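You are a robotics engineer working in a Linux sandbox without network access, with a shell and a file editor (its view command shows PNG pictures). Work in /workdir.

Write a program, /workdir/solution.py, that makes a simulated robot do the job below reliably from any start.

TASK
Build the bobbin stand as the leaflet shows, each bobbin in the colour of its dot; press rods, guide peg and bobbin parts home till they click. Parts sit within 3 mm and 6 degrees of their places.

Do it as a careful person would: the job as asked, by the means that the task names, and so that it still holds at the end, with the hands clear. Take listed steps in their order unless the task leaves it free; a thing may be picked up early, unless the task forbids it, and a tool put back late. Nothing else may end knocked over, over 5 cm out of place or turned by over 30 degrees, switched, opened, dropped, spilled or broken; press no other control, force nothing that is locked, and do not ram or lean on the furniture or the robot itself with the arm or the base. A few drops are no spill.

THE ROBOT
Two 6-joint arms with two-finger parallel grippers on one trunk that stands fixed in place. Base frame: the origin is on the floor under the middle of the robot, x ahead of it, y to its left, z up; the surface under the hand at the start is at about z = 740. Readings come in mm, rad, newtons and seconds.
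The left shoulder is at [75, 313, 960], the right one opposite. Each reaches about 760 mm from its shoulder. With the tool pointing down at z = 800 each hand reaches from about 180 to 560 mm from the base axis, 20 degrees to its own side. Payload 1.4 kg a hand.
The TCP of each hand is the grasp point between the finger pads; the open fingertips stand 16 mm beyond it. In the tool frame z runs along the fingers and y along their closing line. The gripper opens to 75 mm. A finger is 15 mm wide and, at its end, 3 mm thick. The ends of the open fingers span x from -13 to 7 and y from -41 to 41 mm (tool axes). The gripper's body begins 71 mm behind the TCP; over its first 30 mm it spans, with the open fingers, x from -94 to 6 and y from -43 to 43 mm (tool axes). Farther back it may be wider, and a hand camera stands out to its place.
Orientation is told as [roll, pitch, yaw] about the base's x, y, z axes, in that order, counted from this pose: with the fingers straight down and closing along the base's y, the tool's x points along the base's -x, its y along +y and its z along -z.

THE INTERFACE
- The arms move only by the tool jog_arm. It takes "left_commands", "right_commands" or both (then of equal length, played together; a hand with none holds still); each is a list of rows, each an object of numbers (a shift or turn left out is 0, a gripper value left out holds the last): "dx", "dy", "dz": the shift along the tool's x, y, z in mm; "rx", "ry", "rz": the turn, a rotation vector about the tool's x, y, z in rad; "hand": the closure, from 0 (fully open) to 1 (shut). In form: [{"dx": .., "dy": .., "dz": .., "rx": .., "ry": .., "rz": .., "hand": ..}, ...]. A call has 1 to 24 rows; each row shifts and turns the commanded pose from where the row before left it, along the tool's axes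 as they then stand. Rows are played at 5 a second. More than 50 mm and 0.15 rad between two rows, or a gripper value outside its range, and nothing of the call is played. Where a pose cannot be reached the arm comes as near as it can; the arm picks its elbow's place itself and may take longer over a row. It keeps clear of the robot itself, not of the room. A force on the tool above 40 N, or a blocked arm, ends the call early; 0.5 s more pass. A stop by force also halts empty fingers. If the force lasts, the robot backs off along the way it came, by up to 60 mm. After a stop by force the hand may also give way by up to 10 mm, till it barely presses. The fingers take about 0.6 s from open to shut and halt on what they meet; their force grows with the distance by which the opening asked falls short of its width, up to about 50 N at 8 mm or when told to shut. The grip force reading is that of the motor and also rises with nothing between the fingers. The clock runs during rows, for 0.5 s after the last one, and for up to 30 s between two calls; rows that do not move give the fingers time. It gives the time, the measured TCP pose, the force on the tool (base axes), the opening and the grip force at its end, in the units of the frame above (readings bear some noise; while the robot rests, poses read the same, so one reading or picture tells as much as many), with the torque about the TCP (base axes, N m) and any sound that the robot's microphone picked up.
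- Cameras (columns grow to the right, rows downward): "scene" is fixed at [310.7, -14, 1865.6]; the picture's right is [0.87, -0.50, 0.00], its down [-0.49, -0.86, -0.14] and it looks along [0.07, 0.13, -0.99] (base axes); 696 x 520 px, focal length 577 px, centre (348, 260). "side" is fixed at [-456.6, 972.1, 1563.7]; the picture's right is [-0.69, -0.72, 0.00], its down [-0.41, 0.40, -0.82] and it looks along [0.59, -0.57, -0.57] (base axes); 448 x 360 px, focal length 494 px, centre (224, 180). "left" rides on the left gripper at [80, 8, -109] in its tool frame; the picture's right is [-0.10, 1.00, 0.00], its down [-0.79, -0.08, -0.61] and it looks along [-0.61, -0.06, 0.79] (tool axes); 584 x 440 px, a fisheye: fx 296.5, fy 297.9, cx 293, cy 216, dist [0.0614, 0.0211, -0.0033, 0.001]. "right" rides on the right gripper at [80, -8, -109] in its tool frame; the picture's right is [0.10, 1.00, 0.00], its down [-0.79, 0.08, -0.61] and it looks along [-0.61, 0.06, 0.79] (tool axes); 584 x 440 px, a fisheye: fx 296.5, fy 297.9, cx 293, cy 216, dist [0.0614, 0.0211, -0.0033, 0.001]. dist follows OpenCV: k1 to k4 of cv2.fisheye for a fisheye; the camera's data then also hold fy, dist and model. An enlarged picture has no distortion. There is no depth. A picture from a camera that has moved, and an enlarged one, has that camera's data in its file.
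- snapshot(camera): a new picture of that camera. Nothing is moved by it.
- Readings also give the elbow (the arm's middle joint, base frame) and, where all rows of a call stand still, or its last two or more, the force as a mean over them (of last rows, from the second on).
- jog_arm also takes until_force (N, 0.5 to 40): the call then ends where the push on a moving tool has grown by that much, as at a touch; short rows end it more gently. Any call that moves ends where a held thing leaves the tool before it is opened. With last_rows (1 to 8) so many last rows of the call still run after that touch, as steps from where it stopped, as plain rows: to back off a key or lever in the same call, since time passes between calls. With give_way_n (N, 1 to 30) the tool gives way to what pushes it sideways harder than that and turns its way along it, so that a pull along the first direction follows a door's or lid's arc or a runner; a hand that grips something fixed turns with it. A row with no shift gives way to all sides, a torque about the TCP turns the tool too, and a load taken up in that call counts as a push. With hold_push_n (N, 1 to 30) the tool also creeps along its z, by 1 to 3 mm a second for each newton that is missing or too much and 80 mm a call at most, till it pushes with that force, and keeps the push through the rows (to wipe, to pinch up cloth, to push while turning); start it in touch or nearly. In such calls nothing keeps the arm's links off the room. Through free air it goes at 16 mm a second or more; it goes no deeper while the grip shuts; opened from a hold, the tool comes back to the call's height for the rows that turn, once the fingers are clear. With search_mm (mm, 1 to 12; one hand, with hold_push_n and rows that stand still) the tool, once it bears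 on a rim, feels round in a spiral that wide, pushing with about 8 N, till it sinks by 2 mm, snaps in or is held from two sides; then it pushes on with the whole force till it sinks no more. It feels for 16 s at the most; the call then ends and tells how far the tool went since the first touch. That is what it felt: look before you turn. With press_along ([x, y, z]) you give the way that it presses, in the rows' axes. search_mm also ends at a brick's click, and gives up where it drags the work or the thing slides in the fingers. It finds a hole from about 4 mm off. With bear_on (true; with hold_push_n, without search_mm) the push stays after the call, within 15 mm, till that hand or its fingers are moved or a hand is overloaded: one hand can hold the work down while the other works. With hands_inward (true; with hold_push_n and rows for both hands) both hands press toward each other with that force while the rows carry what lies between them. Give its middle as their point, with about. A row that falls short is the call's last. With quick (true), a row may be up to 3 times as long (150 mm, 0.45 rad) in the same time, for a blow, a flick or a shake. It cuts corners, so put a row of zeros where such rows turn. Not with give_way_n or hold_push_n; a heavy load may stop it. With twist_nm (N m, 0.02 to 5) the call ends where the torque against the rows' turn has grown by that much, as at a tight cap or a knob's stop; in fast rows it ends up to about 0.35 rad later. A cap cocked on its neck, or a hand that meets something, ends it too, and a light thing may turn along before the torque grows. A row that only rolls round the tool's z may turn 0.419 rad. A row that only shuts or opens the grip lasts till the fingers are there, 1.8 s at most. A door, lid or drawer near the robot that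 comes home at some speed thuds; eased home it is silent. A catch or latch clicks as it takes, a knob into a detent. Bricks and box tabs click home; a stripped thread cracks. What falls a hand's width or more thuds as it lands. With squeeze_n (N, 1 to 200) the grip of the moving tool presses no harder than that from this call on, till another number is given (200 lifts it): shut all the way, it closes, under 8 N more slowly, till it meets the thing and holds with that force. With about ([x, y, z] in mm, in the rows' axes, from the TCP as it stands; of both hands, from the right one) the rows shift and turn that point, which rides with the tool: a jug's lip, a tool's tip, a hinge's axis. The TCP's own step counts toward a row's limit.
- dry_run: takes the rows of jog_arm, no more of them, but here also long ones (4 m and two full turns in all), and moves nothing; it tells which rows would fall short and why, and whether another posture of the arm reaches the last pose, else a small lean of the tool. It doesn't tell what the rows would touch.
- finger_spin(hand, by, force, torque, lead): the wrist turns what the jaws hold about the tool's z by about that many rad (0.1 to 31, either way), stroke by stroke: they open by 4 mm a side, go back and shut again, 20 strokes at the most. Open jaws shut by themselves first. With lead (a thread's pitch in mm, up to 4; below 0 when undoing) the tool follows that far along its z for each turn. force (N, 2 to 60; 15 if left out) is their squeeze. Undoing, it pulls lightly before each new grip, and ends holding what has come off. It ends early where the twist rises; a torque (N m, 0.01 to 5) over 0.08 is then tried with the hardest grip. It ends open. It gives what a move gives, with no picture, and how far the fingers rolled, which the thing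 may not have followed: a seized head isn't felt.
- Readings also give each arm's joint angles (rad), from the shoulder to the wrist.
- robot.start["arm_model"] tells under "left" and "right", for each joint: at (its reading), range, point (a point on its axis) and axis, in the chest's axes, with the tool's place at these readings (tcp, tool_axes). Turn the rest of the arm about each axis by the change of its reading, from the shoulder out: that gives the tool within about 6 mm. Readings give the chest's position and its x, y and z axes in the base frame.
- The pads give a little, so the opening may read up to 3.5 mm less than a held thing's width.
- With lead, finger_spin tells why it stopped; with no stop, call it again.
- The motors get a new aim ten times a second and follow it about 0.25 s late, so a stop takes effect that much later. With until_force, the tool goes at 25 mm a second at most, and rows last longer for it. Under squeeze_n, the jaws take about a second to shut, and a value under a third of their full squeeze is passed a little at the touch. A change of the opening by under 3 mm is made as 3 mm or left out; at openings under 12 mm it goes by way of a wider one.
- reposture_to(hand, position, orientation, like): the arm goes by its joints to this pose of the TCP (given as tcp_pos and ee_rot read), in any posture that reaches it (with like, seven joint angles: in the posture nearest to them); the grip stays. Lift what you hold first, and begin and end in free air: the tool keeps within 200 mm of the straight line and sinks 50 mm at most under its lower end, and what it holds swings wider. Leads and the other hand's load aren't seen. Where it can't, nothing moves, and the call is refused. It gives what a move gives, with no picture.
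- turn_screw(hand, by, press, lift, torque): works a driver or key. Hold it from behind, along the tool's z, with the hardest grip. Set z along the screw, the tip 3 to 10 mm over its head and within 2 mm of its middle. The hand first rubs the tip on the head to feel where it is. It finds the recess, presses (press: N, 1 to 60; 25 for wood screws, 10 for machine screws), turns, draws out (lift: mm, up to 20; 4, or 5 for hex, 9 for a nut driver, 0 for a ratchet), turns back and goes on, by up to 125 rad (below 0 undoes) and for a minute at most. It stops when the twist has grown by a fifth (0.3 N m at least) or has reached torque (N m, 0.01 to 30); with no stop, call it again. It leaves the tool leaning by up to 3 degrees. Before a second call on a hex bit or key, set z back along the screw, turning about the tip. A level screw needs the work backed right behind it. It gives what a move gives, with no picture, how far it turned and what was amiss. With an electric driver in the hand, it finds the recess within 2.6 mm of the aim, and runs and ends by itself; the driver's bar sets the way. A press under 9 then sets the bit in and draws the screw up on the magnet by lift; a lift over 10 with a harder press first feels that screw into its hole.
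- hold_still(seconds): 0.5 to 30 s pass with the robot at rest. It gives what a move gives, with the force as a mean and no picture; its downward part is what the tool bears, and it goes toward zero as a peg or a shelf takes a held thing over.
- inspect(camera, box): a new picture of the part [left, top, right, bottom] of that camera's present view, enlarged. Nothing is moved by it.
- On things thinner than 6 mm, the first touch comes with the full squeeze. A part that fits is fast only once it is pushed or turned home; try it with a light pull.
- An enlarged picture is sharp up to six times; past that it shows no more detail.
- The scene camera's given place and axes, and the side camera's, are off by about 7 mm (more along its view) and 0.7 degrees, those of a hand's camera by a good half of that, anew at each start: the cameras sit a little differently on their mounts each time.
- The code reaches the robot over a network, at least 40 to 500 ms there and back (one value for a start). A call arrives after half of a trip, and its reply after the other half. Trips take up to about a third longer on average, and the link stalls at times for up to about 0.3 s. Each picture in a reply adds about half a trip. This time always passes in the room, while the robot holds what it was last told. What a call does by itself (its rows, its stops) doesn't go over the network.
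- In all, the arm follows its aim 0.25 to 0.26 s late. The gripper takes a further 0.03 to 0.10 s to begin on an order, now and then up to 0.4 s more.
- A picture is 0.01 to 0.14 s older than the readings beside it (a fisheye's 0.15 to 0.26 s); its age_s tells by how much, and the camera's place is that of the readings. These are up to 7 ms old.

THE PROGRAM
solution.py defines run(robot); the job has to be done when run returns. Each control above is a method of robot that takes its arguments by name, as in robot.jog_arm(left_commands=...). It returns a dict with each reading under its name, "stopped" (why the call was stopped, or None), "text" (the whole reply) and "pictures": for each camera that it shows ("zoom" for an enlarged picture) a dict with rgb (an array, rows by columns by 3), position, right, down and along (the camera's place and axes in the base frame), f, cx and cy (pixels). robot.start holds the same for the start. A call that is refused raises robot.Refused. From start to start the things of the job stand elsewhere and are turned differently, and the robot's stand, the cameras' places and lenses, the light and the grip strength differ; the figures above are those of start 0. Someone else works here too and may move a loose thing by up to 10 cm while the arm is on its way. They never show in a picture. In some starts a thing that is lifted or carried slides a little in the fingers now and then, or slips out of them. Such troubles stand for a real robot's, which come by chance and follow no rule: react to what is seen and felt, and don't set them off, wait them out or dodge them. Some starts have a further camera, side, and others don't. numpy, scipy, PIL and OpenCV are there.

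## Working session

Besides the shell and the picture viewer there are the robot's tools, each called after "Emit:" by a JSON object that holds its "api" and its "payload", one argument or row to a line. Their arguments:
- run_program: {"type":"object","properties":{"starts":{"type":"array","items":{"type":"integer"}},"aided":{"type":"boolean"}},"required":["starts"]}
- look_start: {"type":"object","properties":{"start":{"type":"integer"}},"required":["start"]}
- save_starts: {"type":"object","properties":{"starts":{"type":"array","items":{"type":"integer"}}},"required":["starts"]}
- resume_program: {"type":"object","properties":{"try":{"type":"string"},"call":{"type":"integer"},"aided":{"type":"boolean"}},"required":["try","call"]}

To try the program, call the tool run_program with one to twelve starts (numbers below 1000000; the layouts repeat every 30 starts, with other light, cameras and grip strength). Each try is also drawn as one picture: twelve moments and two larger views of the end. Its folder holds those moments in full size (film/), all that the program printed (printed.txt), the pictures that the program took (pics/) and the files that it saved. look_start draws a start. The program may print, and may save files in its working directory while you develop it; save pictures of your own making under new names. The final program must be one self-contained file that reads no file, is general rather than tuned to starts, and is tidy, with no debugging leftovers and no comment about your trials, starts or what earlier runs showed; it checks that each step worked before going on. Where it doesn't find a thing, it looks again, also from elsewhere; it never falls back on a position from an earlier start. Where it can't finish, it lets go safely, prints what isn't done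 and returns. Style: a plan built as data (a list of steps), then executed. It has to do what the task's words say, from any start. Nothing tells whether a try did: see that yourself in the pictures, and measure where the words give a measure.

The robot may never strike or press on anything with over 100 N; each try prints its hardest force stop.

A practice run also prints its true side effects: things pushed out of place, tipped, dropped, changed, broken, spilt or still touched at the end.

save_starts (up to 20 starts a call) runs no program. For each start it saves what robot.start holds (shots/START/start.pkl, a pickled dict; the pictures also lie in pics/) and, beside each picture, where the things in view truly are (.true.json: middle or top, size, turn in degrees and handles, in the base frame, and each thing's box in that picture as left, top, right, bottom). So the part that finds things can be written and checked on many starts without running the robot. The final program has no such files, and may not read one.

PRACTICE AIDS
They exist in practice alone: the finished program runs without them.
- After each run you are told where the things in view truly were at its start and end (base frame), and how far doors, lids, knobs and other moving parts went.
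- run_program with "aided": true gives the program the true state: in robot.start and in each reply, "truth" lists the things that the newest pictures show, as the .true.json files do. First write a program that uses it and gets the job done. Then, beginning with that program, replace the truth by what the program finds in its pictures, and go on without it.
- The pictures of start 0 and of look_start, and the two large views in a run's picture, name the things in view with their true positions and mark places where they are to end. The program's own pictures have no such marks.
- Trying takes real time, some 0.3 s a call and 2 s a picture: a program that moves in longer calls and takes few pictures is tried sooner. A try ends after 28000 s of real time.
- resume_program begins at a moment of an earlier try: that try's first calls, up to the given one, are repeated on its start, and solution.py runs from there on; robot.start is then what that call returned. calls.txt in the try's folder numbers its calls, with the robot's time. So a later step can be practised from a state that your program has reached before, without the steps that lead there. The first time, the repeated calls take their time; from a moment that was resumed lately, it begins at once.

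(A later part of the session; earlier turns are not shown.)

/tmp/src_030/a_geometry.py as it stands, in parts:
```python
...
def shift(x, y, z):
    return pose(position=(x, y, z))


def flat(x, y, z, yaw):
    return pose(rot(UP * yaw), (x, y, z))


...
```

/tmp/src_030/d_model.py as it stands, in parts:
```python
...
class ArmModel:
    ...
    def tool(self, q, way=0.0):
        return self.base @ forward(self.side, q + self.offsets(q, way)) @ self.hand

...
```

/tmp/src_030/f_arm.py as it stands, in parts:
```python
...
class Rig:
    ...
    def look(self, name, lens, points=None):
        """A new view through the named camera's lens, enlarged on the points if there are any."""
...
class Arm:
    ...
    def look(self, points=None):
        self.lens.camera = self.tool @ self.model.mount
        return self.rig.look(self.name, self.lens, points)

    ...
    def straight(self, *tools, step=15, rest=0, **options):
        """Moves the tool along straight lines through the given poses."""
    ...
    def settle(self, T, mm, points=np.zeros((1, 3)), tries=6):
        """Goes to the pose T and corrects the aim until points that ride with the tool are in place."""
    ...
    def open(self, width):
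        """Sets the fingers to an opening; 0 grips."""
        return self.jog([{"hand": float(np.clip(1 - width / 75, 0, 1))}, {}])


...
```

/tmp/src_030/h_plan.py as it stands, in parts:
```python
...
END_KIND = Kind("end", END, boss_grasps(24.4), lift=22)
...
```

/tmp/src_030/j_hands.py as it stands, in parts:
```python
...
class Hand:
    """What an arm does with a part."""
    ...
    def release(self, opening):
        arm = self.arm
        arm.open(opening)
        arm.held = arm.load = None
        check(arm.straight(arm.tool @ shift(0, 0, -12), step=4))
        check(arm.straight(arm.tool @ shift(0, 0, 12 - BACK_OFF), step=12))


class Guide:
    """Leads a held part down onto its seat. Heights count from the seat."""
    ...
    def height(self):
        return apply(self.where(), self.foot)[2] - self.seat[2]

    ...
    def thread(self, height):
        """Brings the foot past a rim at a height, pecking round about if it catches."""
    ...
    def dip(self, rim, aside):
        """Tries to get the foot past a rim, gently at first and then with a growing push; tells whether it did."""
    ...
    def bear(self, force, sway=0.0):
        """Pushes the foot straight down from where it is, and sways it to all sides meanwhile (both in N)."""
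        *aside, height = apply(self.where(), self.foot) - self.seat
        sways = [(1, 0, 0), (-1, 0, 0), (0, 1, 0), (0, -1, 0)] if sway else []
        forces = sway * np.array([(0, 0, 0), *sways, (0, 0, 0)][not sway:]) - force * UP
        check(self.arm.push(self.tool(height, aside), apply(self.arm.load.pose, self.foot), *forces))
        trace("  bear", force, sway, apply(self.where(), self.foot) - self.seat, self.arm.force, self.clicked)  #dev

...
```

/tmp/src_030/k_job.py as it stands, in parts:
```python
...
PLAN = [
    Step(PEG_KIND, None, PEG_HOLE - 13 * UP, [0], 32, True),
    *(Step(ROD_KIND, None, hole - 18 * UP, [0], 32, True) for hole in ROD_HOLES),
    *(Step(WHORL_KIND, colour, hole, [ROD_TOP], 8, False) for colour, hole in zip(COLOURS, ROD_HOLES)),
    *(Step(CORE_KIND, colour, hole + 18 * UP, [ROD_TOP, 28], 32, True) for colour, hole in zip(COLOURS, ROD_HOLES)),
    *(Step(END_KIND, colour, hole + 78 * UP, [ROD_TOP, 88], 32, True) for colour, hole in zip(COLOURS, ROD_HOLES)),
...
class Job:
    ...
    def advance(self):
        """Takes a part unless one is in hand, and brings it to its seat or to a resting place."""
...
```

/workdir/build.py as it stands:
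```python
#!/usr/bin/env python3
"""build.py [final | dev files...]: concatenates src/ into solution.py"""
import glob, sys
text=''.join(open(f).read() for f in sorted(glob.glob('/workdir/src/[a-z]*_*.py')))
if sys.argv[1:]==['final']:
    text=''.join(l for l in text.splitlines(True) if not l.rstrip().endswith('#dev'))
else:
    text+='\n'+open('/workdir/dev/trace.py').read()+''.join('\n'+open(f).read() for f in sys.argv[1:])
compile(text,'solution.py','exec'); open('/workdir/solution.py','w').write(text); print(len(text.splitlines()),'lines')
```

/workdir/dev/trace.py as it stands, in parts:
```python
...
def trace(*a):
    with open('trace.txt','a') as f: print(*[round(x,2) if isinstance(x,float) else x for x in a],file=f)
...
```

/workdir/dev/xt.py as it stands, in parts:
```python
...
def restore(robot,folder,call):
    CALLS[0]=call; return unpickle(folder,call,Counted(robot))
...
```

```bash
cd /workdir; grep -e TEST -e TROUBLE -e CHECK runs/033_start10/trace.txt | sed 's/  */ /g'
```

```text
CHECKPOINT 941 cpu 2
CHECKPOINT 969 cpu 9
TEST slow -0.2 [0.2 0.1 0.2] 
TEST side (3, 0, 0) 0.0 [7.3 5.3 3.1] 
TEST side (-3, 0, 0) -0.2 [6.9 3.5 0.1] 
TEST side (0, 3, 0) -0.2 [7.1 4. 0.4] 
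TEST side (0, -3, 0) -0.3 [7.4 3.2 0.5] 
TEST lean [1. 0. 0.] 4.8 [9. 8.8 8.4] 
TEST pressed False [123.0, -106.0]
TEST lean [-1. -0. -0.] 5.9 [13.5 13.2 12.8] 
TEST pressed False [124.0, -106.0]
TROUBLE something is in the way of the left hand
CHECKPOINT 1095 cpu 17
TEST slow -0.5 [-0.4 -0.4 -0.4] 
TEST side (3, 0, 0) -0.4 [7.3 4.4 2.2] 
TEST side (-3, 0, 0) 0.4 [7.8 7.5 7.8] 
TEST side (0, 3, 0) 1.1 [7.7 7.9 7.8] 
TEST side (0, -3, 0) 7.8 [7.7 7.7 7.6] 
TEST lean [1. 0. 0.] -0.1 [9.5 7.5 2.6] 
TROUBLE something is in the way of the left hand
CHECKPOINT 1187 cpu 25
TEST slow 7.8 [7.6 7.6 7.7] 
TEST side (3, 0, 0) 7.9 [7.7 7.7 7.5] 
TEST side (-3, 0, 0) 0.0 [7. 3.6 0.3] 
TEST side (0, 3, 0) -0.4 [7.6 8.2 0.1] 
TEST side (0, -3, 0) 1.0 [8. 7.8 7.8] 
TEST lean [1. 0. 0.] 3.7 [9. 9. 8.6] 
TEST pressed False [124.0, -106.0]
TEST lean [-1. -0. -0.] 4.9 [12.7 12.4 11.7] 
TEST pressed False [125.0, -106.0]
TROUBLE something is in the way of the left hand
CHECKPOINT 1296 cpu 26
TROUBLE something is in the way of the left hand
TROUBLE something is in the way of the left hand
TROUBLE something is in the way of the left hand
TROUBLE something is in the way of the left hand
CHECKPOINT 1478 cpu 63
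CHECKPOINT 1504 cpu 70
TEST slow -0.1 [1.4 0.4 0.4] 
TEST side (3, 0, 0) 1.0 [8.5 7.9 7.9] 
TEST side (-3, 0, 0) 1.0 [8.1 8. 7.9] 
TEST side (0, 3, 0) -0.2 [7.7 7.8 0.3] 
TEST side (0, -3, 0) 7.8 [7.8 7.8 7.7] 
TEST lean [1. 0. 0.] 2.8 [9.4 9.2 9. ] 
TEST pressed False [125.0, -106.0]
TEST lean [-1. -0. -0.] 0.9 [12. 11.8 8.2] 
TROUBLE something is in the way of the left hand
CHECKPOINT 1621 cpu 78
TEST slow -0.2 [ 1.2 0.1 -0.1] 
TEST side (3, 0, 0) -0.1 [7.2 4.7 0.7] 
TEST side (-3, 0, 0) -0.1 [6.9 5.4 0.3] 
TEST side (0, 3, 0) -0.2 [7.4 5.1 1.3] 
TEST side (0, -3, 0) -0.0 [8.2 3.9 1.9] 
TEST lean [1. 0. 0.] 0.2 [9. 9. 0.8] 
TROUBLE something is in the way of the left hand
CHECKPOINT 1716 cpu 85
TEST slow -0.4 [-0.2 -0.2 -0.2] 
TEST side (3, 0, 0) -0.1 [6.5 3.7 0.1] 
TEST side (-3, 0, 0) -0.3 [ 6.5 3.1 -0.1] 
TEST side (0, 3, 0) -0.2 [ 6.5 4.7 -0.1] 
TEST side (0, -3, 0) -0.2 [6.4 3.5 0.8] 
TEST lean [1. 0. 0.] 0.3 [8.5 8.1 7.4] 
TROUBLE something is in the way of the left hand
CHECKPOINT 1793 cpu 86
TROUBLE something is in the way of the left hand
TROUBLE something is in the way of the left hand
```

```bash
cd /workdir
cat > dev/x11.py <<'EOF'
def run(robot):
    job=restore(robot,'030_start10',926)
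    def lead(g):
        arm=g.arm
        try:
            for gate in g.gates: g.thread(gate)
            def yaws():
                T={t['name']:t for t in arm.rig.robot.snapshot(camera='scene')['truth']}
                e,c=[T.get(f'{g.part.colour} bobbin {k}',{}).get('yaw',np.nan) for k in ('end','core')]; return e,c,(e-c)%360
            def spin(a,h):
                c=g.seat
                for k in range(int(abs(a)/.2)+1):
                    g.part.pose=shift(*c)@flat(0,0,0,a/(int(abs(a)/.2)+1))@shift(*-c)@g.part.pose; arm.straight(g.tool(h),step=8)
            def test(tag):
                arm.straight(g.tool(12),step=3,rest=1)
                for k in range(3):
                    arm.straight(g.tool(1),step=2); g.bear(4)
                    if g.height()>6.5: g.bear(5,2)
                    h=g.height(); g.bear(0)
                    if h<6.5: break
                    arm.straight(g.tool(12),step=3); g.look(10)
                trace('TEST',g.part.colour,tag,round(h,1),yaws(),g.clicked); arm.straight(g.tool(12),step=3)
            arm.straight(g.tool(12),step=3)
            for half in (0,1):
                if half==0: spin(-1.4,12)
                for k in range(9):
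                    if k: spin(np.radians(20),12)
                    if k%3==0: g.look(10)
                    test(f'{half} {k}')
                if half==0:
                    g.dip(10,(0,0)); g.bear(4); g.bear(0); arm.open(45); spin(-2.79,2)
                    arm.settle(g.tool(g.height()-2),1); arm.open(0); g.look(0); arm.straight(g.tool(12),step=3); spin(np.radians(20),12)
        except Trouble as t: trace('TEST trouble',t)
        arm.open(45); arm.held.seated=True; Hand(g.bench,arm).release(45)
        raise SystemError
    Guide.lead=lead
    for col in ('teal','orange'):
        job.todo=[s for s in PLAN if s.kind is END_KIND and s.colour==col]; job.errand=None
        try: job.advance()
        except SystemError: pass
EOF
./build.py dev/xt.py dev/x11.py
```

```text
2117 lines
```

Emit:
{"api": "resume_program", "payload": {
  "try": "030_start10",
  "call": 926,
  "aided": true
}}

```text
start 10: the program ran to its end; ended at 2826 s after 633 calls; force stops 0; side effects: none; picture: runs/034_start10/film.png
truly, at the start (base frame, mm): bobbin stand plank middle [392.0, 65.0, 755.0], turned -22.0 degrees; orange bobbin whorl middle [272.0, 415.0, 760.0], turned -55.0 degrees; teal bobbin whorl middle [490.0, 298.0, 760.0], turned 101.0 degrees; purple bobbin whorl middle [414.0, 405.0, 760.0], turned -22.0 degrees; beech top rail middle [419.0, -263.0, 756.0], turned -93.0 degrees; white guide peg middle [565.0, -437.0, 749.0], turned 90.0 degrees; steel bobbin rod middle [518.0, -188.0, 820.0], turned -93.0 degrees; orange bobbin core middle [295.0, -260.0, 763.0], turned -33.0 degrees; orange bobbin end middle [247.0, 273.0, 761.0], turned 77.0 degrees; steel bobbin rod middle [515.0, -238.0, 820.0], turned -93.0 degrees; teal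 bobbin core middle [236.0, -347.0, 781.0], turned -45.0 degrees; teal bobbin end middle [544.0, 413.0, 761.0], turned 98.0 degrees; steel bobbin rod middle [512.0, -288.0, 820.0], turned -93.0 degrees; purple bobbin core middle [341.0, -171.0, 763.0], turned -90.0 degrees; purple bobbin end middle [397.0, 290.0, 762.0], turned -90.0 degrees; bobbin end tray middle [397.0, 350.0, 748.0], turned -90.0 degrees
truly, at the end (base frame, mm): bobbin stand plank middle [389.0, 75.0, 755.0], turned -23.0 degrees; orange bobbin whorl middle [314.0, 125.0, 784.0], turned 43.0 degrees; teal bobbin whorl middle [396.0, 91.0, 784.0], turned -17.0 degrees; purple bobbin whorl middle [477.0, 56.0, 784.0], turned -141.0 degrees; beech top rail middle [388.0, -181.0, 756.0], turned -116.0 degrees; white guide peg middle [414.0, 21.0, 787.0], turned 159.0 degrees; steel bobbin rod middle [395.0, 90.0, 826.0], turned -95.0 degrees; orange bobbin core middle [314.0, 125.0, 823.0], turned 164.0 degrees; orange bobbin end middle [314.0, 125.0, 868.0], turned -19.0 degrees; steel bobbin rod middle [314.0, 124.0, 826.0], turned -44.0 degrees; teal bobbin core middle [396.0, 91.0, 823.0], turned -148.0 degrees; teal bobbin end middle [396.0, 91.0, 868.0], turned -60.0 degrees; steel bobbin rod middle [476.0, 56.0, 826.0], turned -63.0 degrees; purple bobbin core middle [477.0, 56.0, 823.0], turned -71.0 degrees; purple bobbin end middle [397.0, 290.0, 762.0], turned -90.0 degrees; bobbin end tray middle [397.0, 350.0, 748.0], turned -90.0 degrees
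```

```bash
cd /workdir; grep -e TEST -e TROUBLE runs/034_start10/trace.txt | sed 's/  */ /g; s/TEST //' | tr '\n' ';'
```

```text
teal 0 0 4.5 (-39.0, -125.0, 86.0) False;teal 0 1 4.7 (-19.0, -105.0, 86.0) False;teal 0 2 4.7 (1.0, -85.0, 86.0) False;teal 0 3 4.4 (19.0, -67.0, 86.0) False;teal 0 4 4.5 (38.0, -48.0, 86.0) False;teal 0 5 4.4 (58.0, -28.0, 86.0) False;teal 0 6 4.7 (77.0, -9.0, 86.0) False;teal 0 7 4.7 (98.0, 11.0, 87.0) False;teal 0 8 5.8 (113.0, 27.0, 86.0) False;teal 1 0 4.4 (113.0, 26.0, 87.0) False;teal 1 1 4.6 (133.0, 46.0, 87.0) False;teal 1 2 4.5 (153.0, 65.0, 88.0) False;teal 1 3 4.2 (172.0, 85.0, 87.0) False;teal 1 4 4.3 (-168.0, 105.0, 87.0) False;teal 1 5 4.3 (-148.0, 125.0, 87.0) False;teal 1 6 4.7 (-128.0, 145.0, 87.0) False;teal 1 7 4.5 (-112.0, 160.0, 88.0) False;teal 1 8 5.1 (-96.0, 176.0, 88.0) False;orange 0 0 -0.2 (37.0, -106.0, 143.0) False;orange 0 1 7.7 (58.0, -116.0, 174.0) False;orange 0 2 6.5 (78.0, -96.0, 174.0) False;orange 0 3 6.4 (98.0, -76.0, 174.0) False;orange 0 4 6.5 (121.0, -54.0, 175.0) False;orange 0 5 6.4 (141.0, -34.0, 175.0) False;orange 0 6 6.5 (161.0, -14.0, 175.0) False;orange 0 7 6.2 (-179.0, 5.0, 176.0) False;orange 0 8 5.8 (-159.0, 25.0, 176.0) False;orange 1 0 4.8 (-179.0, 5.0, 176.0) False;orange 1 1 4.8 (-159.0, 24.0, 177.0) False;orange 1 2 5.0 (-139.0, 44.0, 177.0) False;orange 1 3 5.2 (-119.0, 64.0, 177.0) False;orange 1 4 4.8 (-99.0, 84.0, 177.0) False;orange 1 5 5.0 (-79.0, 104.0, 177.0) False;orange 1 6 4.7 (-59.0, 124.0, 177.0) False;orange 1 7 4.6 (-39.0, 144.0, 177.0) False;orange 1 8 4.6 (-19.0, 164.0, 177.0) False;
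```

```bash
cd /workdir && ls src dev && wc -l src/*
```

```text
dev:
__pycache__
base.py
cal.pkl
e1.py
e2.py
e3.py
e4.py
ed.py
lib.py
models.pkl
plot.py
sheet.py
t1.py
t10.py
t11.py
t12.py
t13.py
t14.py
t15.py
t16.py
t17.py
t18.py
t19.py
t2.py
t20.py
t21.py
t22.py
t23.py
t24.py
t25.py
t26.py
t27.py
t28.py
t29.py
t3.py
t30.py
t31.py
t32.py
t33.py
t34.py
t35.py
t36.py
t37.py
t4.py
t5.py
t6.py
t7.py
t8.py
t9.py
trace.py
truth.py
vis.py
x1.py
x10.py
x11.py
x2.py
x3.py
x4.py
x5.py
x6.py
x7.py
x8.py
x9.py
xt.py

src:
a_geometry.py
b_shapes.py
c_vision.py
d_model.py
e_room.py
f_arm.py
g_find.py
h_plan.py
hh_lies.py
i_bench.py
j_hands.py
k_job.py
  163 src/a_geometry.py
  179 src/b_shapes.py
  171 src/c_vision.py
   70 src/d_model.py
   91 src/e_room.py
  174 src/f_arm.py
  133 src/g_find.py
  172 src/h_plan.py
   20 src/hh_lies.py
  404 src/i_bench.py
  228 src/j_hands.py
  213 src/k_job.py
 2018 total
```

```bash
cd /workdir && cat src/j_hands.py
```

```text
# --------------------------------------------------- taking and fitting parts

PECKS = np.r_[[(0, 0), (0, 0)], ring(1.1, n=3), ring(2.0, n=4)]


class Hand:
    """What an arm does with a part."""

    def __init__(self, bench, arm):
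        self.bench, self.arm = bench, arm

    def take(self, part, move, rise):
        arm, bench = self.arm, self.bench
        part.pose, hold = move.pick.tool @ move.grasp.pose, inv(move.grasp.pose)
        arm.open(move.pick.opening)
        bench.make_room(arm, move.pick.tool, shift(0, 0, rise) @ move.pick.tool)
        ready = move.pick.tool @ shift(0, 0, -BACK_OFF)
        bench.travel(arm, ready)
        try:
            self.approach(part, hold)
            arm.open(0)
            trace("grip", arm.width, arm.force)  #dev
            if not -5 < arm.width - move.grasp.width < 3:
                raise Trouble(f"the grip on the {part} is {arm.width:.0f} mm wide")
        except Trouble:
            part.lost = True
            arm.open(move.pick.opening)
            arm.straight(ready, step=8)
            raise
        arm.held, arm.load = part, Load(part.shape, inv(arm.tool) @ part.pose)
        check(arm.straight(shift(0, 0, rise) @ arm.tool, step=5))
        self.feel()

    def approach(self, part, hold):
        """Brings the open fingers around a part, looking again as they get nearer."""
        arm, bench = self.arm, self.bench
        planned = part.middle
        bench.look_round(arm, part)
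        bench.sharpen(arm, part, 3, 5)
        if norm(part.middle - planned) > 12:
            raise Trouble(f"the {part} is not where it was")
        arm.settle(part.pose @ hold @ shift(0, 0, -24), 2.0)
        bench.sharpen(arm, part, 2, 3)
        arm.settle(part.pose @ hold @ shift(0, 0, -9), 1.3)
        arm.settle(part.pose @ hold, 1.0, tries=4)

    def feel(self):
        """Finds how the held part sits in the fingers."""
        arm, probes = self.arm, []
        self.check_grip()
        at = arm.tool @ arm.load.pose
        view = arm.look(apply(at, arm.load.shape.corners))
        for wide in (1, 3, 6):
            latitude = spread(np.array([2, 0.7, 2]) * wide, np.array([1.5, 4, 1.5]) * wide, arm.tool[:3, :3])
            probes.append(Body(arm.load.shape, at, latitude, inv(arm.load.pose)[:3, 3]))
            align([view], probes[-1:], reaches=(16 + 8 * wide, 8, 3, 2), search=True)
            trace("feel", probes[-1].match, probes[-1].seen, deg(untwist(inv(arm.tool) @ probes[-1].pose @ inv(arm.load.pose))))  #dev
            if probes[-1].match > 0.65:
                break
        best = max(probes, key=lambda probe: probe.match - 0.08 * probes.index(probe))
        show("feel", [view], [best])  #dev
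        if best.match > 0.3:
            arm.load = Load(arm.load.shape, inv(arm.tool) @ best.pose)

    def check_grip(self):
        if self.arm.width < 3:
            raise Trouble(f"the {self.arm.held} has slipped from the fingers")

    def set_down(self, tool, opening, rise):
        """Lets go of the held part at a pose of the tool."""
        arm, part = self.arm, self.arm.held
        self.bench.make_room(arm, tool)
        self.bench.travel(arm, shift(0, 0, rise) @ tool)
        self.check_grip()
        arm.straight(shift(0, 0, -2.5) @ tool, step=4, rest=1)
        part.pose, part.views = tool @ arm.load.pose, []
        self.release(opening)

    def release(self, opening):
        arm = self.arm
        arm.open(opening)
        arm.held = arm.load = None
        check(arm.straight(arm.tool @ shift(0, 0, -12), step=4))
        check(arm.straight(arm.tool @ shift(0, 0, 12 - BACK_OFF), step=12))


class Guide:
    """Leads a held part down onto its seat. Heights count from the seat."""

    def __init__(self, hand, step, planned):
        self.hand, self.bench, self.arm, self.part = hand, hand.bench, hand.arm, hand.arm.held
        self.step, self.planned, self.gates = step, planned, [gate - step.seat[2] for gate in step.gates]
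        self.foot = UP * self.part.kind.height * (planned[2, 2] < 0)
        self.feet = self.foot + np.outer((-88, 88) if self.part.kind is RAIL_KIND else (0,), EX)
        self.seat, self.clicks = apply(planned, self.foot), self.arm.rig.clicks
        self.part.pose = planned

    @property
    def clicked(self):
        return self.arm.rig.clicks > self.clicks

    def goal(self, height, aside=(0, 0)):
        turn = self.planned[:3, :3]
        if self.part.kind is not RAIL_KIND:
            turn = swing(self.part.pose[:3, 2], self.planned[:3, 2]) @ self.part.pose[:3, :3]
        return pose(turn, self.seat + (*aside, height) - turn @ self.foot)

    def tool(self, height, aside=(0, 0)):
        return self.goal(height, aside) @ inv(self.arm.load.pose)

    def where(self):
        """The part's pose by the arm's readings."""
        return self.arm.tool @ self.arm.load.pose

    def height(self):
        return apply(self.where(), self.foot)[2] - self.seat[2]

    def passes(self, height):
        """The poses that the tool will pass from a height on."""
        return [self.tool(h) for h in np.linspace(height, 0, int(height / 45) + 2)] + [self.tool(0) @ shift(0, 0, -BACK_OFF)]

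    def hover(self):
        top = self.tool(self.gates[0] + HOVER)
        self.bench.make_room(self.arm, *self.passes(self.gates[0] + HOVER))
        self.bench.travel(self.arm, top)
        self.hand.feel()

    def watch(self, height):
        """Has the other hand look at where the foot comes to a height."""
        across = 12 * unit(self.arm.tool[:3, 0] * (1, 1, 0))
        mouths = apply(self.goal(height), self.feet)
        points = np.array([mouth + side * across + up * UP for mouth in mouths for side in (-1, 1) for up in (2, 12, 24)])
        self.bench.watch(self.arm.other, points, self.passes(height + 4))

    def look(self, height):
        """Measures with both hands' cameras where the part is in the fingers and over the stand."""
        arm = self.arm
        for again in (False, True):
            if again:
                self.hand.feel()
            self.hand.check_grip()
            focus = np.r_[apply(self.where(), self.part.shape.corners), apply(self.goal(height - 20), self.feet)]
            probe = self.bench.measure(self.part, self.where(), focus)
            if probe.match > 0.45:
                break
        else:
            raise Trouble(f"the {self.part} is not to be seen in the fingers")
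        trace("  in hand", deg(untwist(inv(arm.tool) @ probe.pose @ inv(arm.load.pose))))  #dev
        self.part.pose, arm.load = probe.pose, Load(probe.shape, inv(arm.tool) @ probe.pose)
        trace("  offset", apply(probe.pose, self.feet) - apply(self.planned, self.feet), np.degrees(probe.pose[:2, 2]))  #dev

    def sink(self, height):
        """Goes down to a height, looking again whenever the part meets with resistance."""
        for _ in range(5):
            if self.height() < height + 4 or not self.arm.straight(self.tool(height), step=12, until_force=12)["stopped"]:
                return
            self.look(self.height())
        raise Trouble(f"the {self.part} catches on its way down")

    def thread(self, height):
        """Brings the foot past a rim at a height, pecking round about if it catches."""
        arm = self.arm
        self.watch(height)
        if height + 12 < self.height() < height + HOVER + 10:
            self.look(height)
        self.sink(height + 6)
        for attempt, aside in enumerate(PECKS):
            if attempt % 2 == 0 or attempt == 1:
                self.look(height)
            arm.settle(self.tool(height + 2.5, aside), 1.0, apply(arm.load.pose, self.feet))
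            if self.dip(height, aside):
                return
            check(arm.straight(self.tool(height + 5, aside), step=4))
        raise Trouble(f"the {self.part} does not go in")

    def dip(self, rim, aside):
        """Tries to get the foot past a rim, gently at first and then with a growing push; tells whether it did."""
        for depth in (4, 8):
            if self.height() < rim + 6.5 - depth:
                check(self.arm.straight(self.tool(rim - depth, aside), step=1.5))
                trace("  dip", rim - depth, self.height(), self.arm.force)  #dev
        if self.height() > rim - 5:
            for force, sway in ((3, 0), (5, 2), (8, 2.5)):
                if self.height() > rim - 5 and not self.clicked:
                    self.bear(force, sway)
            self.bear(0)
        return self.height() < rim - 4 or self.clicked

    def bear(self, force, sway=0.0):
        """Pushes the foot straight down from where it is, and sways it to all sides meanwhile (both in N)."""
        *aside, height = apply(self.where(), self.foot) - self.seat
        sways = [(1, 0, 0), (-1, 0, 0), (0, 1, 0), (0, -1, 0)] if sway else []
        forces = sway * np.array([(0, 0, 0), *sways, (0, 0, 0)][not sway:]) - force * UP
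        check(self.arm.push(self.tool(height, aside), apply(self.arm.load.pose, self.foot), *forces))
        trace("  bear", force, sway, apply(self.where(), self.foot) - self.seat, self.arm.force, self.clicked)  #dev

    def press(self, sway):
        """Pushes the part home with a growing force and eases off again."""
        check(self.arm.straight(self.tool(max(self.height() - 12, 0)), step=3, rest=1))
        for force in range(4, self.step.force + 1, 4):
            if not self.clicked:
                self.bear(force, sway * (force <= 8))
        self.bear(0)

    def lead(self):
        """Threads the part and presses it home."""
        for gate in self.gates:
            if self.height() > gate - 4:
                self.thread(gate)
        if self.height() > 20:
            self.watch(0)
            self.sink(12)
            self.look(0)
        for attempt in range(3):
            self.press(sway=1.5 * attempt)
            if self.clicked:
                return
            self.look(0)
            if self.height() < 1.5 and (attempt == 1 or not self.step.clicks):
                return
        if self.height() > 2:
            raise Trouble(f"the {self.part} does not go home")

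    def withdraw(self):
        if self.arm.width >= 3 and self.height() < self.gates[0] + 15:
            self.arm.straight(self.tool(self.gates[0] + HOVER), step=8, until_force=15)
```

```bash
cd /workdir && cat src/k_job.py
```

```text
# ------------------------------------------------------------------- the job

# A step seats one part: seat is the place of its foot on the plank, gates are the heights of the
# rims that the foot has to pass on its way down, and force (N) is the most that it is pressed with.
Step = namedtuple("Step", "kind colour seat gates force clicks")
PLAN = [
    Step(PEG_KIND, None, PEG_HOLE - 13 * UP, [0], 32, True),
    *(Step(ROD_KIND, None, hole - 18 * UP, [0], 32, True) for hole in ROD_HOLES),
    *(Step(WHORL_KIND, colour, hole, [ROD_TOP], 8, False) for colour, hole in zip(COLOURS, ROD_HOLES)),
    *(Step(CORE_KIND, colour, hole + 18 * UP, [ROD_TOP, 28], 32, True) for colour, hole in zip(COLOURS, ROD_HOLES)),
    *(Step(END_KIND, colour, hole + 78 * UP, [ROD_TOP, 88], 32, True) for colour, hole in zip(COLOURS, ROD_HOLES)),
    Step(RAIL_KIND, None, ROD_HOLES[1] + 118 * UP, [ROD_TOP], 10, False),
]
Errand = namedtuple("Errand", "step part move")
MOVES_PER_STEP = 14


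def rise(step):
    return step.gates[0] - step.seat[2] + HOVER


def suits(part, step):
    return part.kind is step.kind and part.colour == step.colour


class Job:
    """Works through the plan, one errand of a hand at a time."""

    def __init__(self, robot):
        self.bench = Bench(Rig(robot), [Part(step.kind, step.colour) for step in PLAN])
        self.todo, self.errand, self.setbacks = list(PLAN), None, 0

    def seat(self, step):
        return self.bench.plank.pose @ shift(*step.seat)

    def prepare(self):
        """Finds the plank, lets each arm learn its errors on it, and takes stock of the trays."""
        bench = self.bench
        persist(bench.find_plank)
        bench.find_leaflet()
        for arm in bench.arms:
            persist(bench.calibrate, arm)
            persist(bench.survey, arm)

    def work(self):
        moves = 0
        while self.todo:
            if moves == MOVES_PER_STEP:
                raise Trouble("too many attempts have failed")
            left = len(self.todo)
            try:
                self.advance()
            except Trouble as trouble:
                print(f"Trying again: {trouble}.")
                trace("TROUBLE", trouble)  #dev
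                persist(self.recover)
            moves = moves + 1 if len(self.todo) == left else 0

    def advance(self):
        """Takes a part unless one is in hand, and brings it to its seat or to a resting place."""
        self.bench.find_plank()
        if not self.errand:
            errand = step, part, move = self.choose()
            trace("===", str(part), move.arm.name, move.score, tilt_of(move.pick.tool), tilt_of(move.place.tool), "seat" if move.home else "rest", self.bench.rig.reply["time"])  #dev
            self.errand, self.setbacks = errand, 0
            Hand(self.bench, move.arm).take(part, move, 0 if self.threaded(part, step) else part.kind.lift)
            checkpoint(self)  #dev
        step, part, move = self.errand
        hand = Hand(self.bench, move.arm)
        place = self.place_for(move, self.seat(step) if move.home else move.target, rise(step) if move.home else None)
        if not place or self.setbacks > 2:
            self.put_aside(hand)
        elif move.home:
            self.fit(hand, step, place)
        else:
            hand.set_down(place.tool, place.opening, part.kind.lift)
        self.errand = None
        checkpoint(self)  #dev

    def choose(self):
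        """The next errand: a part on its way to a seat of the present stage, or one that is in the way of it."""
        bench, kind = self.bench, self.todo[0].kind
        side = next(SIDES[name] for name, tray in TRAYS.items() if kind in tray.kinds)
        stage = sorted((s for s in self.todo if s.kind is kind), key=lambda s: -norm(self.seat(s)[:3, 3] - column(side)))
        for part in bench.loose():
            if part.kind is kind and part.lost:
                bench.hunt(part, [Part(kind, s.colour, shift(0, 0, up) @ self.seat(s)) for s in stage for up in (0, 9)])
        pairs = [(step, part) for step in stage for part in bench.loose() if suits(part, step)]
        pairs.sort(key=lambda pair: not self.threaded(*pair[::-1]))
        for step, part in pairs:
            planner = bench.planner(part)
            picks = planner.stances(part.pose)
            if self.threaded(part, step):
                move = planner.move(picks, picks, self.seat(step), True)
            else:
                move = planner.first_move(picks, self.seat(step), rise(step), bench.rests(part))
            if move:
                return Errand(step, part, move)
        for _, part in pairs:
            for blocker in bench.blockers(part):
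                step, planner = next(s for s in self.todo if suits(blocker, s)), bench.planner(blocker)
                move = planner.by_rest(planner.stances(blocker.pose), self.seat(step), rise(step), bench.rests(blocker, part))
                if move:
                    return Errand(step, blocker, move)
        pairs[0][1].lost = True
        raise Trouble(f"there is no way to take the {pairs[0][1]}")

    def threaded(self, part, step):
        """Whether a part already stands on the axis of a step's seat."""
        ends = apply(inv(self.seat(step)) @ part.pose, [(0, 0, 0), 2 * part.kind.middle])
        return norm(ends[:, :2], axis=1).max() < 9 and ends[:, 2].min() < rise(step) - HOVER

    def place_for(self, move, target, rise):
        """The planned stance at the target, or a new one if the part has slid or the target has moved."""
        arm = move.arm
        changes = untwist(inv(move.grasp.pose) @ arm.load.pose), untwist(inv(move.target) @ target)
        if all(norm(change[:3]) < 4 and norm(change[3:]) < 0.1 for change in changes):
            return move.place._replace(tool=move.place.tool @ move.grasp.pose @ inv(arm.load.pose))
        return self.bench.planner(arm.held, holder=arm).stances(target, rise).get(0)

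    def fit(self, hand, step, place):
        """Seats the part in a hand, lets go of it and checks that it sits right."""
        bench, part = self.bench, hand.arm.held
        guide = Guide(hand, step, self.on_seat(step, place.tool @ hand.arm.load.pose))
        try:
            if not self.threaded(Part(part.kind, None, guide.where()), step):
                guide.hover()
            guide.lead()
        except Trouble:
            if not guide.clicked:
                guide.withdraw()
                raise
        part.pose, part.views = guide.goal(0), []
        hand.release(place.opening)
        probe = bench.measure(part, part.pose, apply(part.pose, part.shape.corners))
        miss = norm(apply(probe.pose, guide.feet) - apply(part.pose, guide.feet), axis=1).max()
        lean = np.degrees(angle(probe.pose[:3, 2], part.pose[:3, 2]))
        trace("seated", str(part), guide.clicked, probe.match, miss, lean)  #dev
        print("seated", part, guide.clicked, round(probe.match, 2), round(miss, 1), round(lean, 1), round(bench.rig.reply["time"]))  #dev
        if not guide.clicked and (probe.match < 0.4 or miss > 2.6 or lean > 5):
            part.pose, part.lost = probe.pose, probe.match < 0.4
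            raise Trouble(f"the {part} does not sit in its place")
        if step.clicks and not guide.clicked:
            print(f"The {part} sits in its place and was pressed hard, but no click was heard.")
        part.seated = True
        self.todo = [other for other in self.todo if other is not step]

    def on_seat(self, step, near):
        """The pose of a part on its seat that is most like a given one."""
        return min(self.seat(step) @ step.kind.turns, key=lambda T: norm(T[:3, :3] - near[:3, :3]))

    def put_aside(self, hand):
        """Sets a held part down on a free spot, or lets it go as close above one as the hand can get."""
        arm, part = hand.arm, hand.arm.held
        planner = self.bench.planner(part, holder=arm)
        for up in (0, 10, 25, 50, 90):
            for rest in self.bench.rests(part):
                place = planner.stances(shift(0, 0, up) @ rest).get(0)
                if place:
                    hand.set_down(place.tool, place.opening, part.kind.lift)
                    part.pose, part.lost = rest, up > 0
                    return
        raise Trouble(f"there is no place to set the {part} down")

    def recover(self):
        """Notes what has become of the part that was being moved."""
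        self.setbacks += 1
        for arm in self.bench.arms:
            if arm.held and arm.width < 3:
                arm.held.pose, arm.held.lost = arm.tool @ arm.load.pose, True
                Hand(self.bench, arm).release(30)
        if not any(arm.held for arm in self.bench.arms):
            self.errand = None

    def stand_clear(self):
        """Sets down whatever is still held and takes both hands away."""
        for arm in self.bench.arms:
            with contextlib.suppress(Trouble):
                if arm.held:
                    persist(self.put_aside, Hand(self.bench, arm))
        for arm in self.bench.arms:
            with contextlib.suppress(Trouble):
                persist(self.bench.park, arm)
            arm.open(75)


def persist(action, *arguments):
    """Does something, trying up to three times."""
    for tries_left in (2, 1, 0):
        try:
            return action(*arguments)
        except Trouble as trouble:
            trace("TROUBLE", trouble)  #dev
            if not tries_left:
                raise
            print(f"Trying again: {trouble}.")


def run(robot):
    job = Job(robot)
    try:
        job.prepare()
        checkpoint(job)  #dev
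        job.work()
    except Trouble as trouble:
        print(f"Giving up: {trouble}.")
    job.stand_clear()
    for step in job.todo:
        print(f"Not done: the {Part(step.kind, step.colour)} is not fitted.")
    if not job.todo:
        print("The bobbin stand is built.")
```

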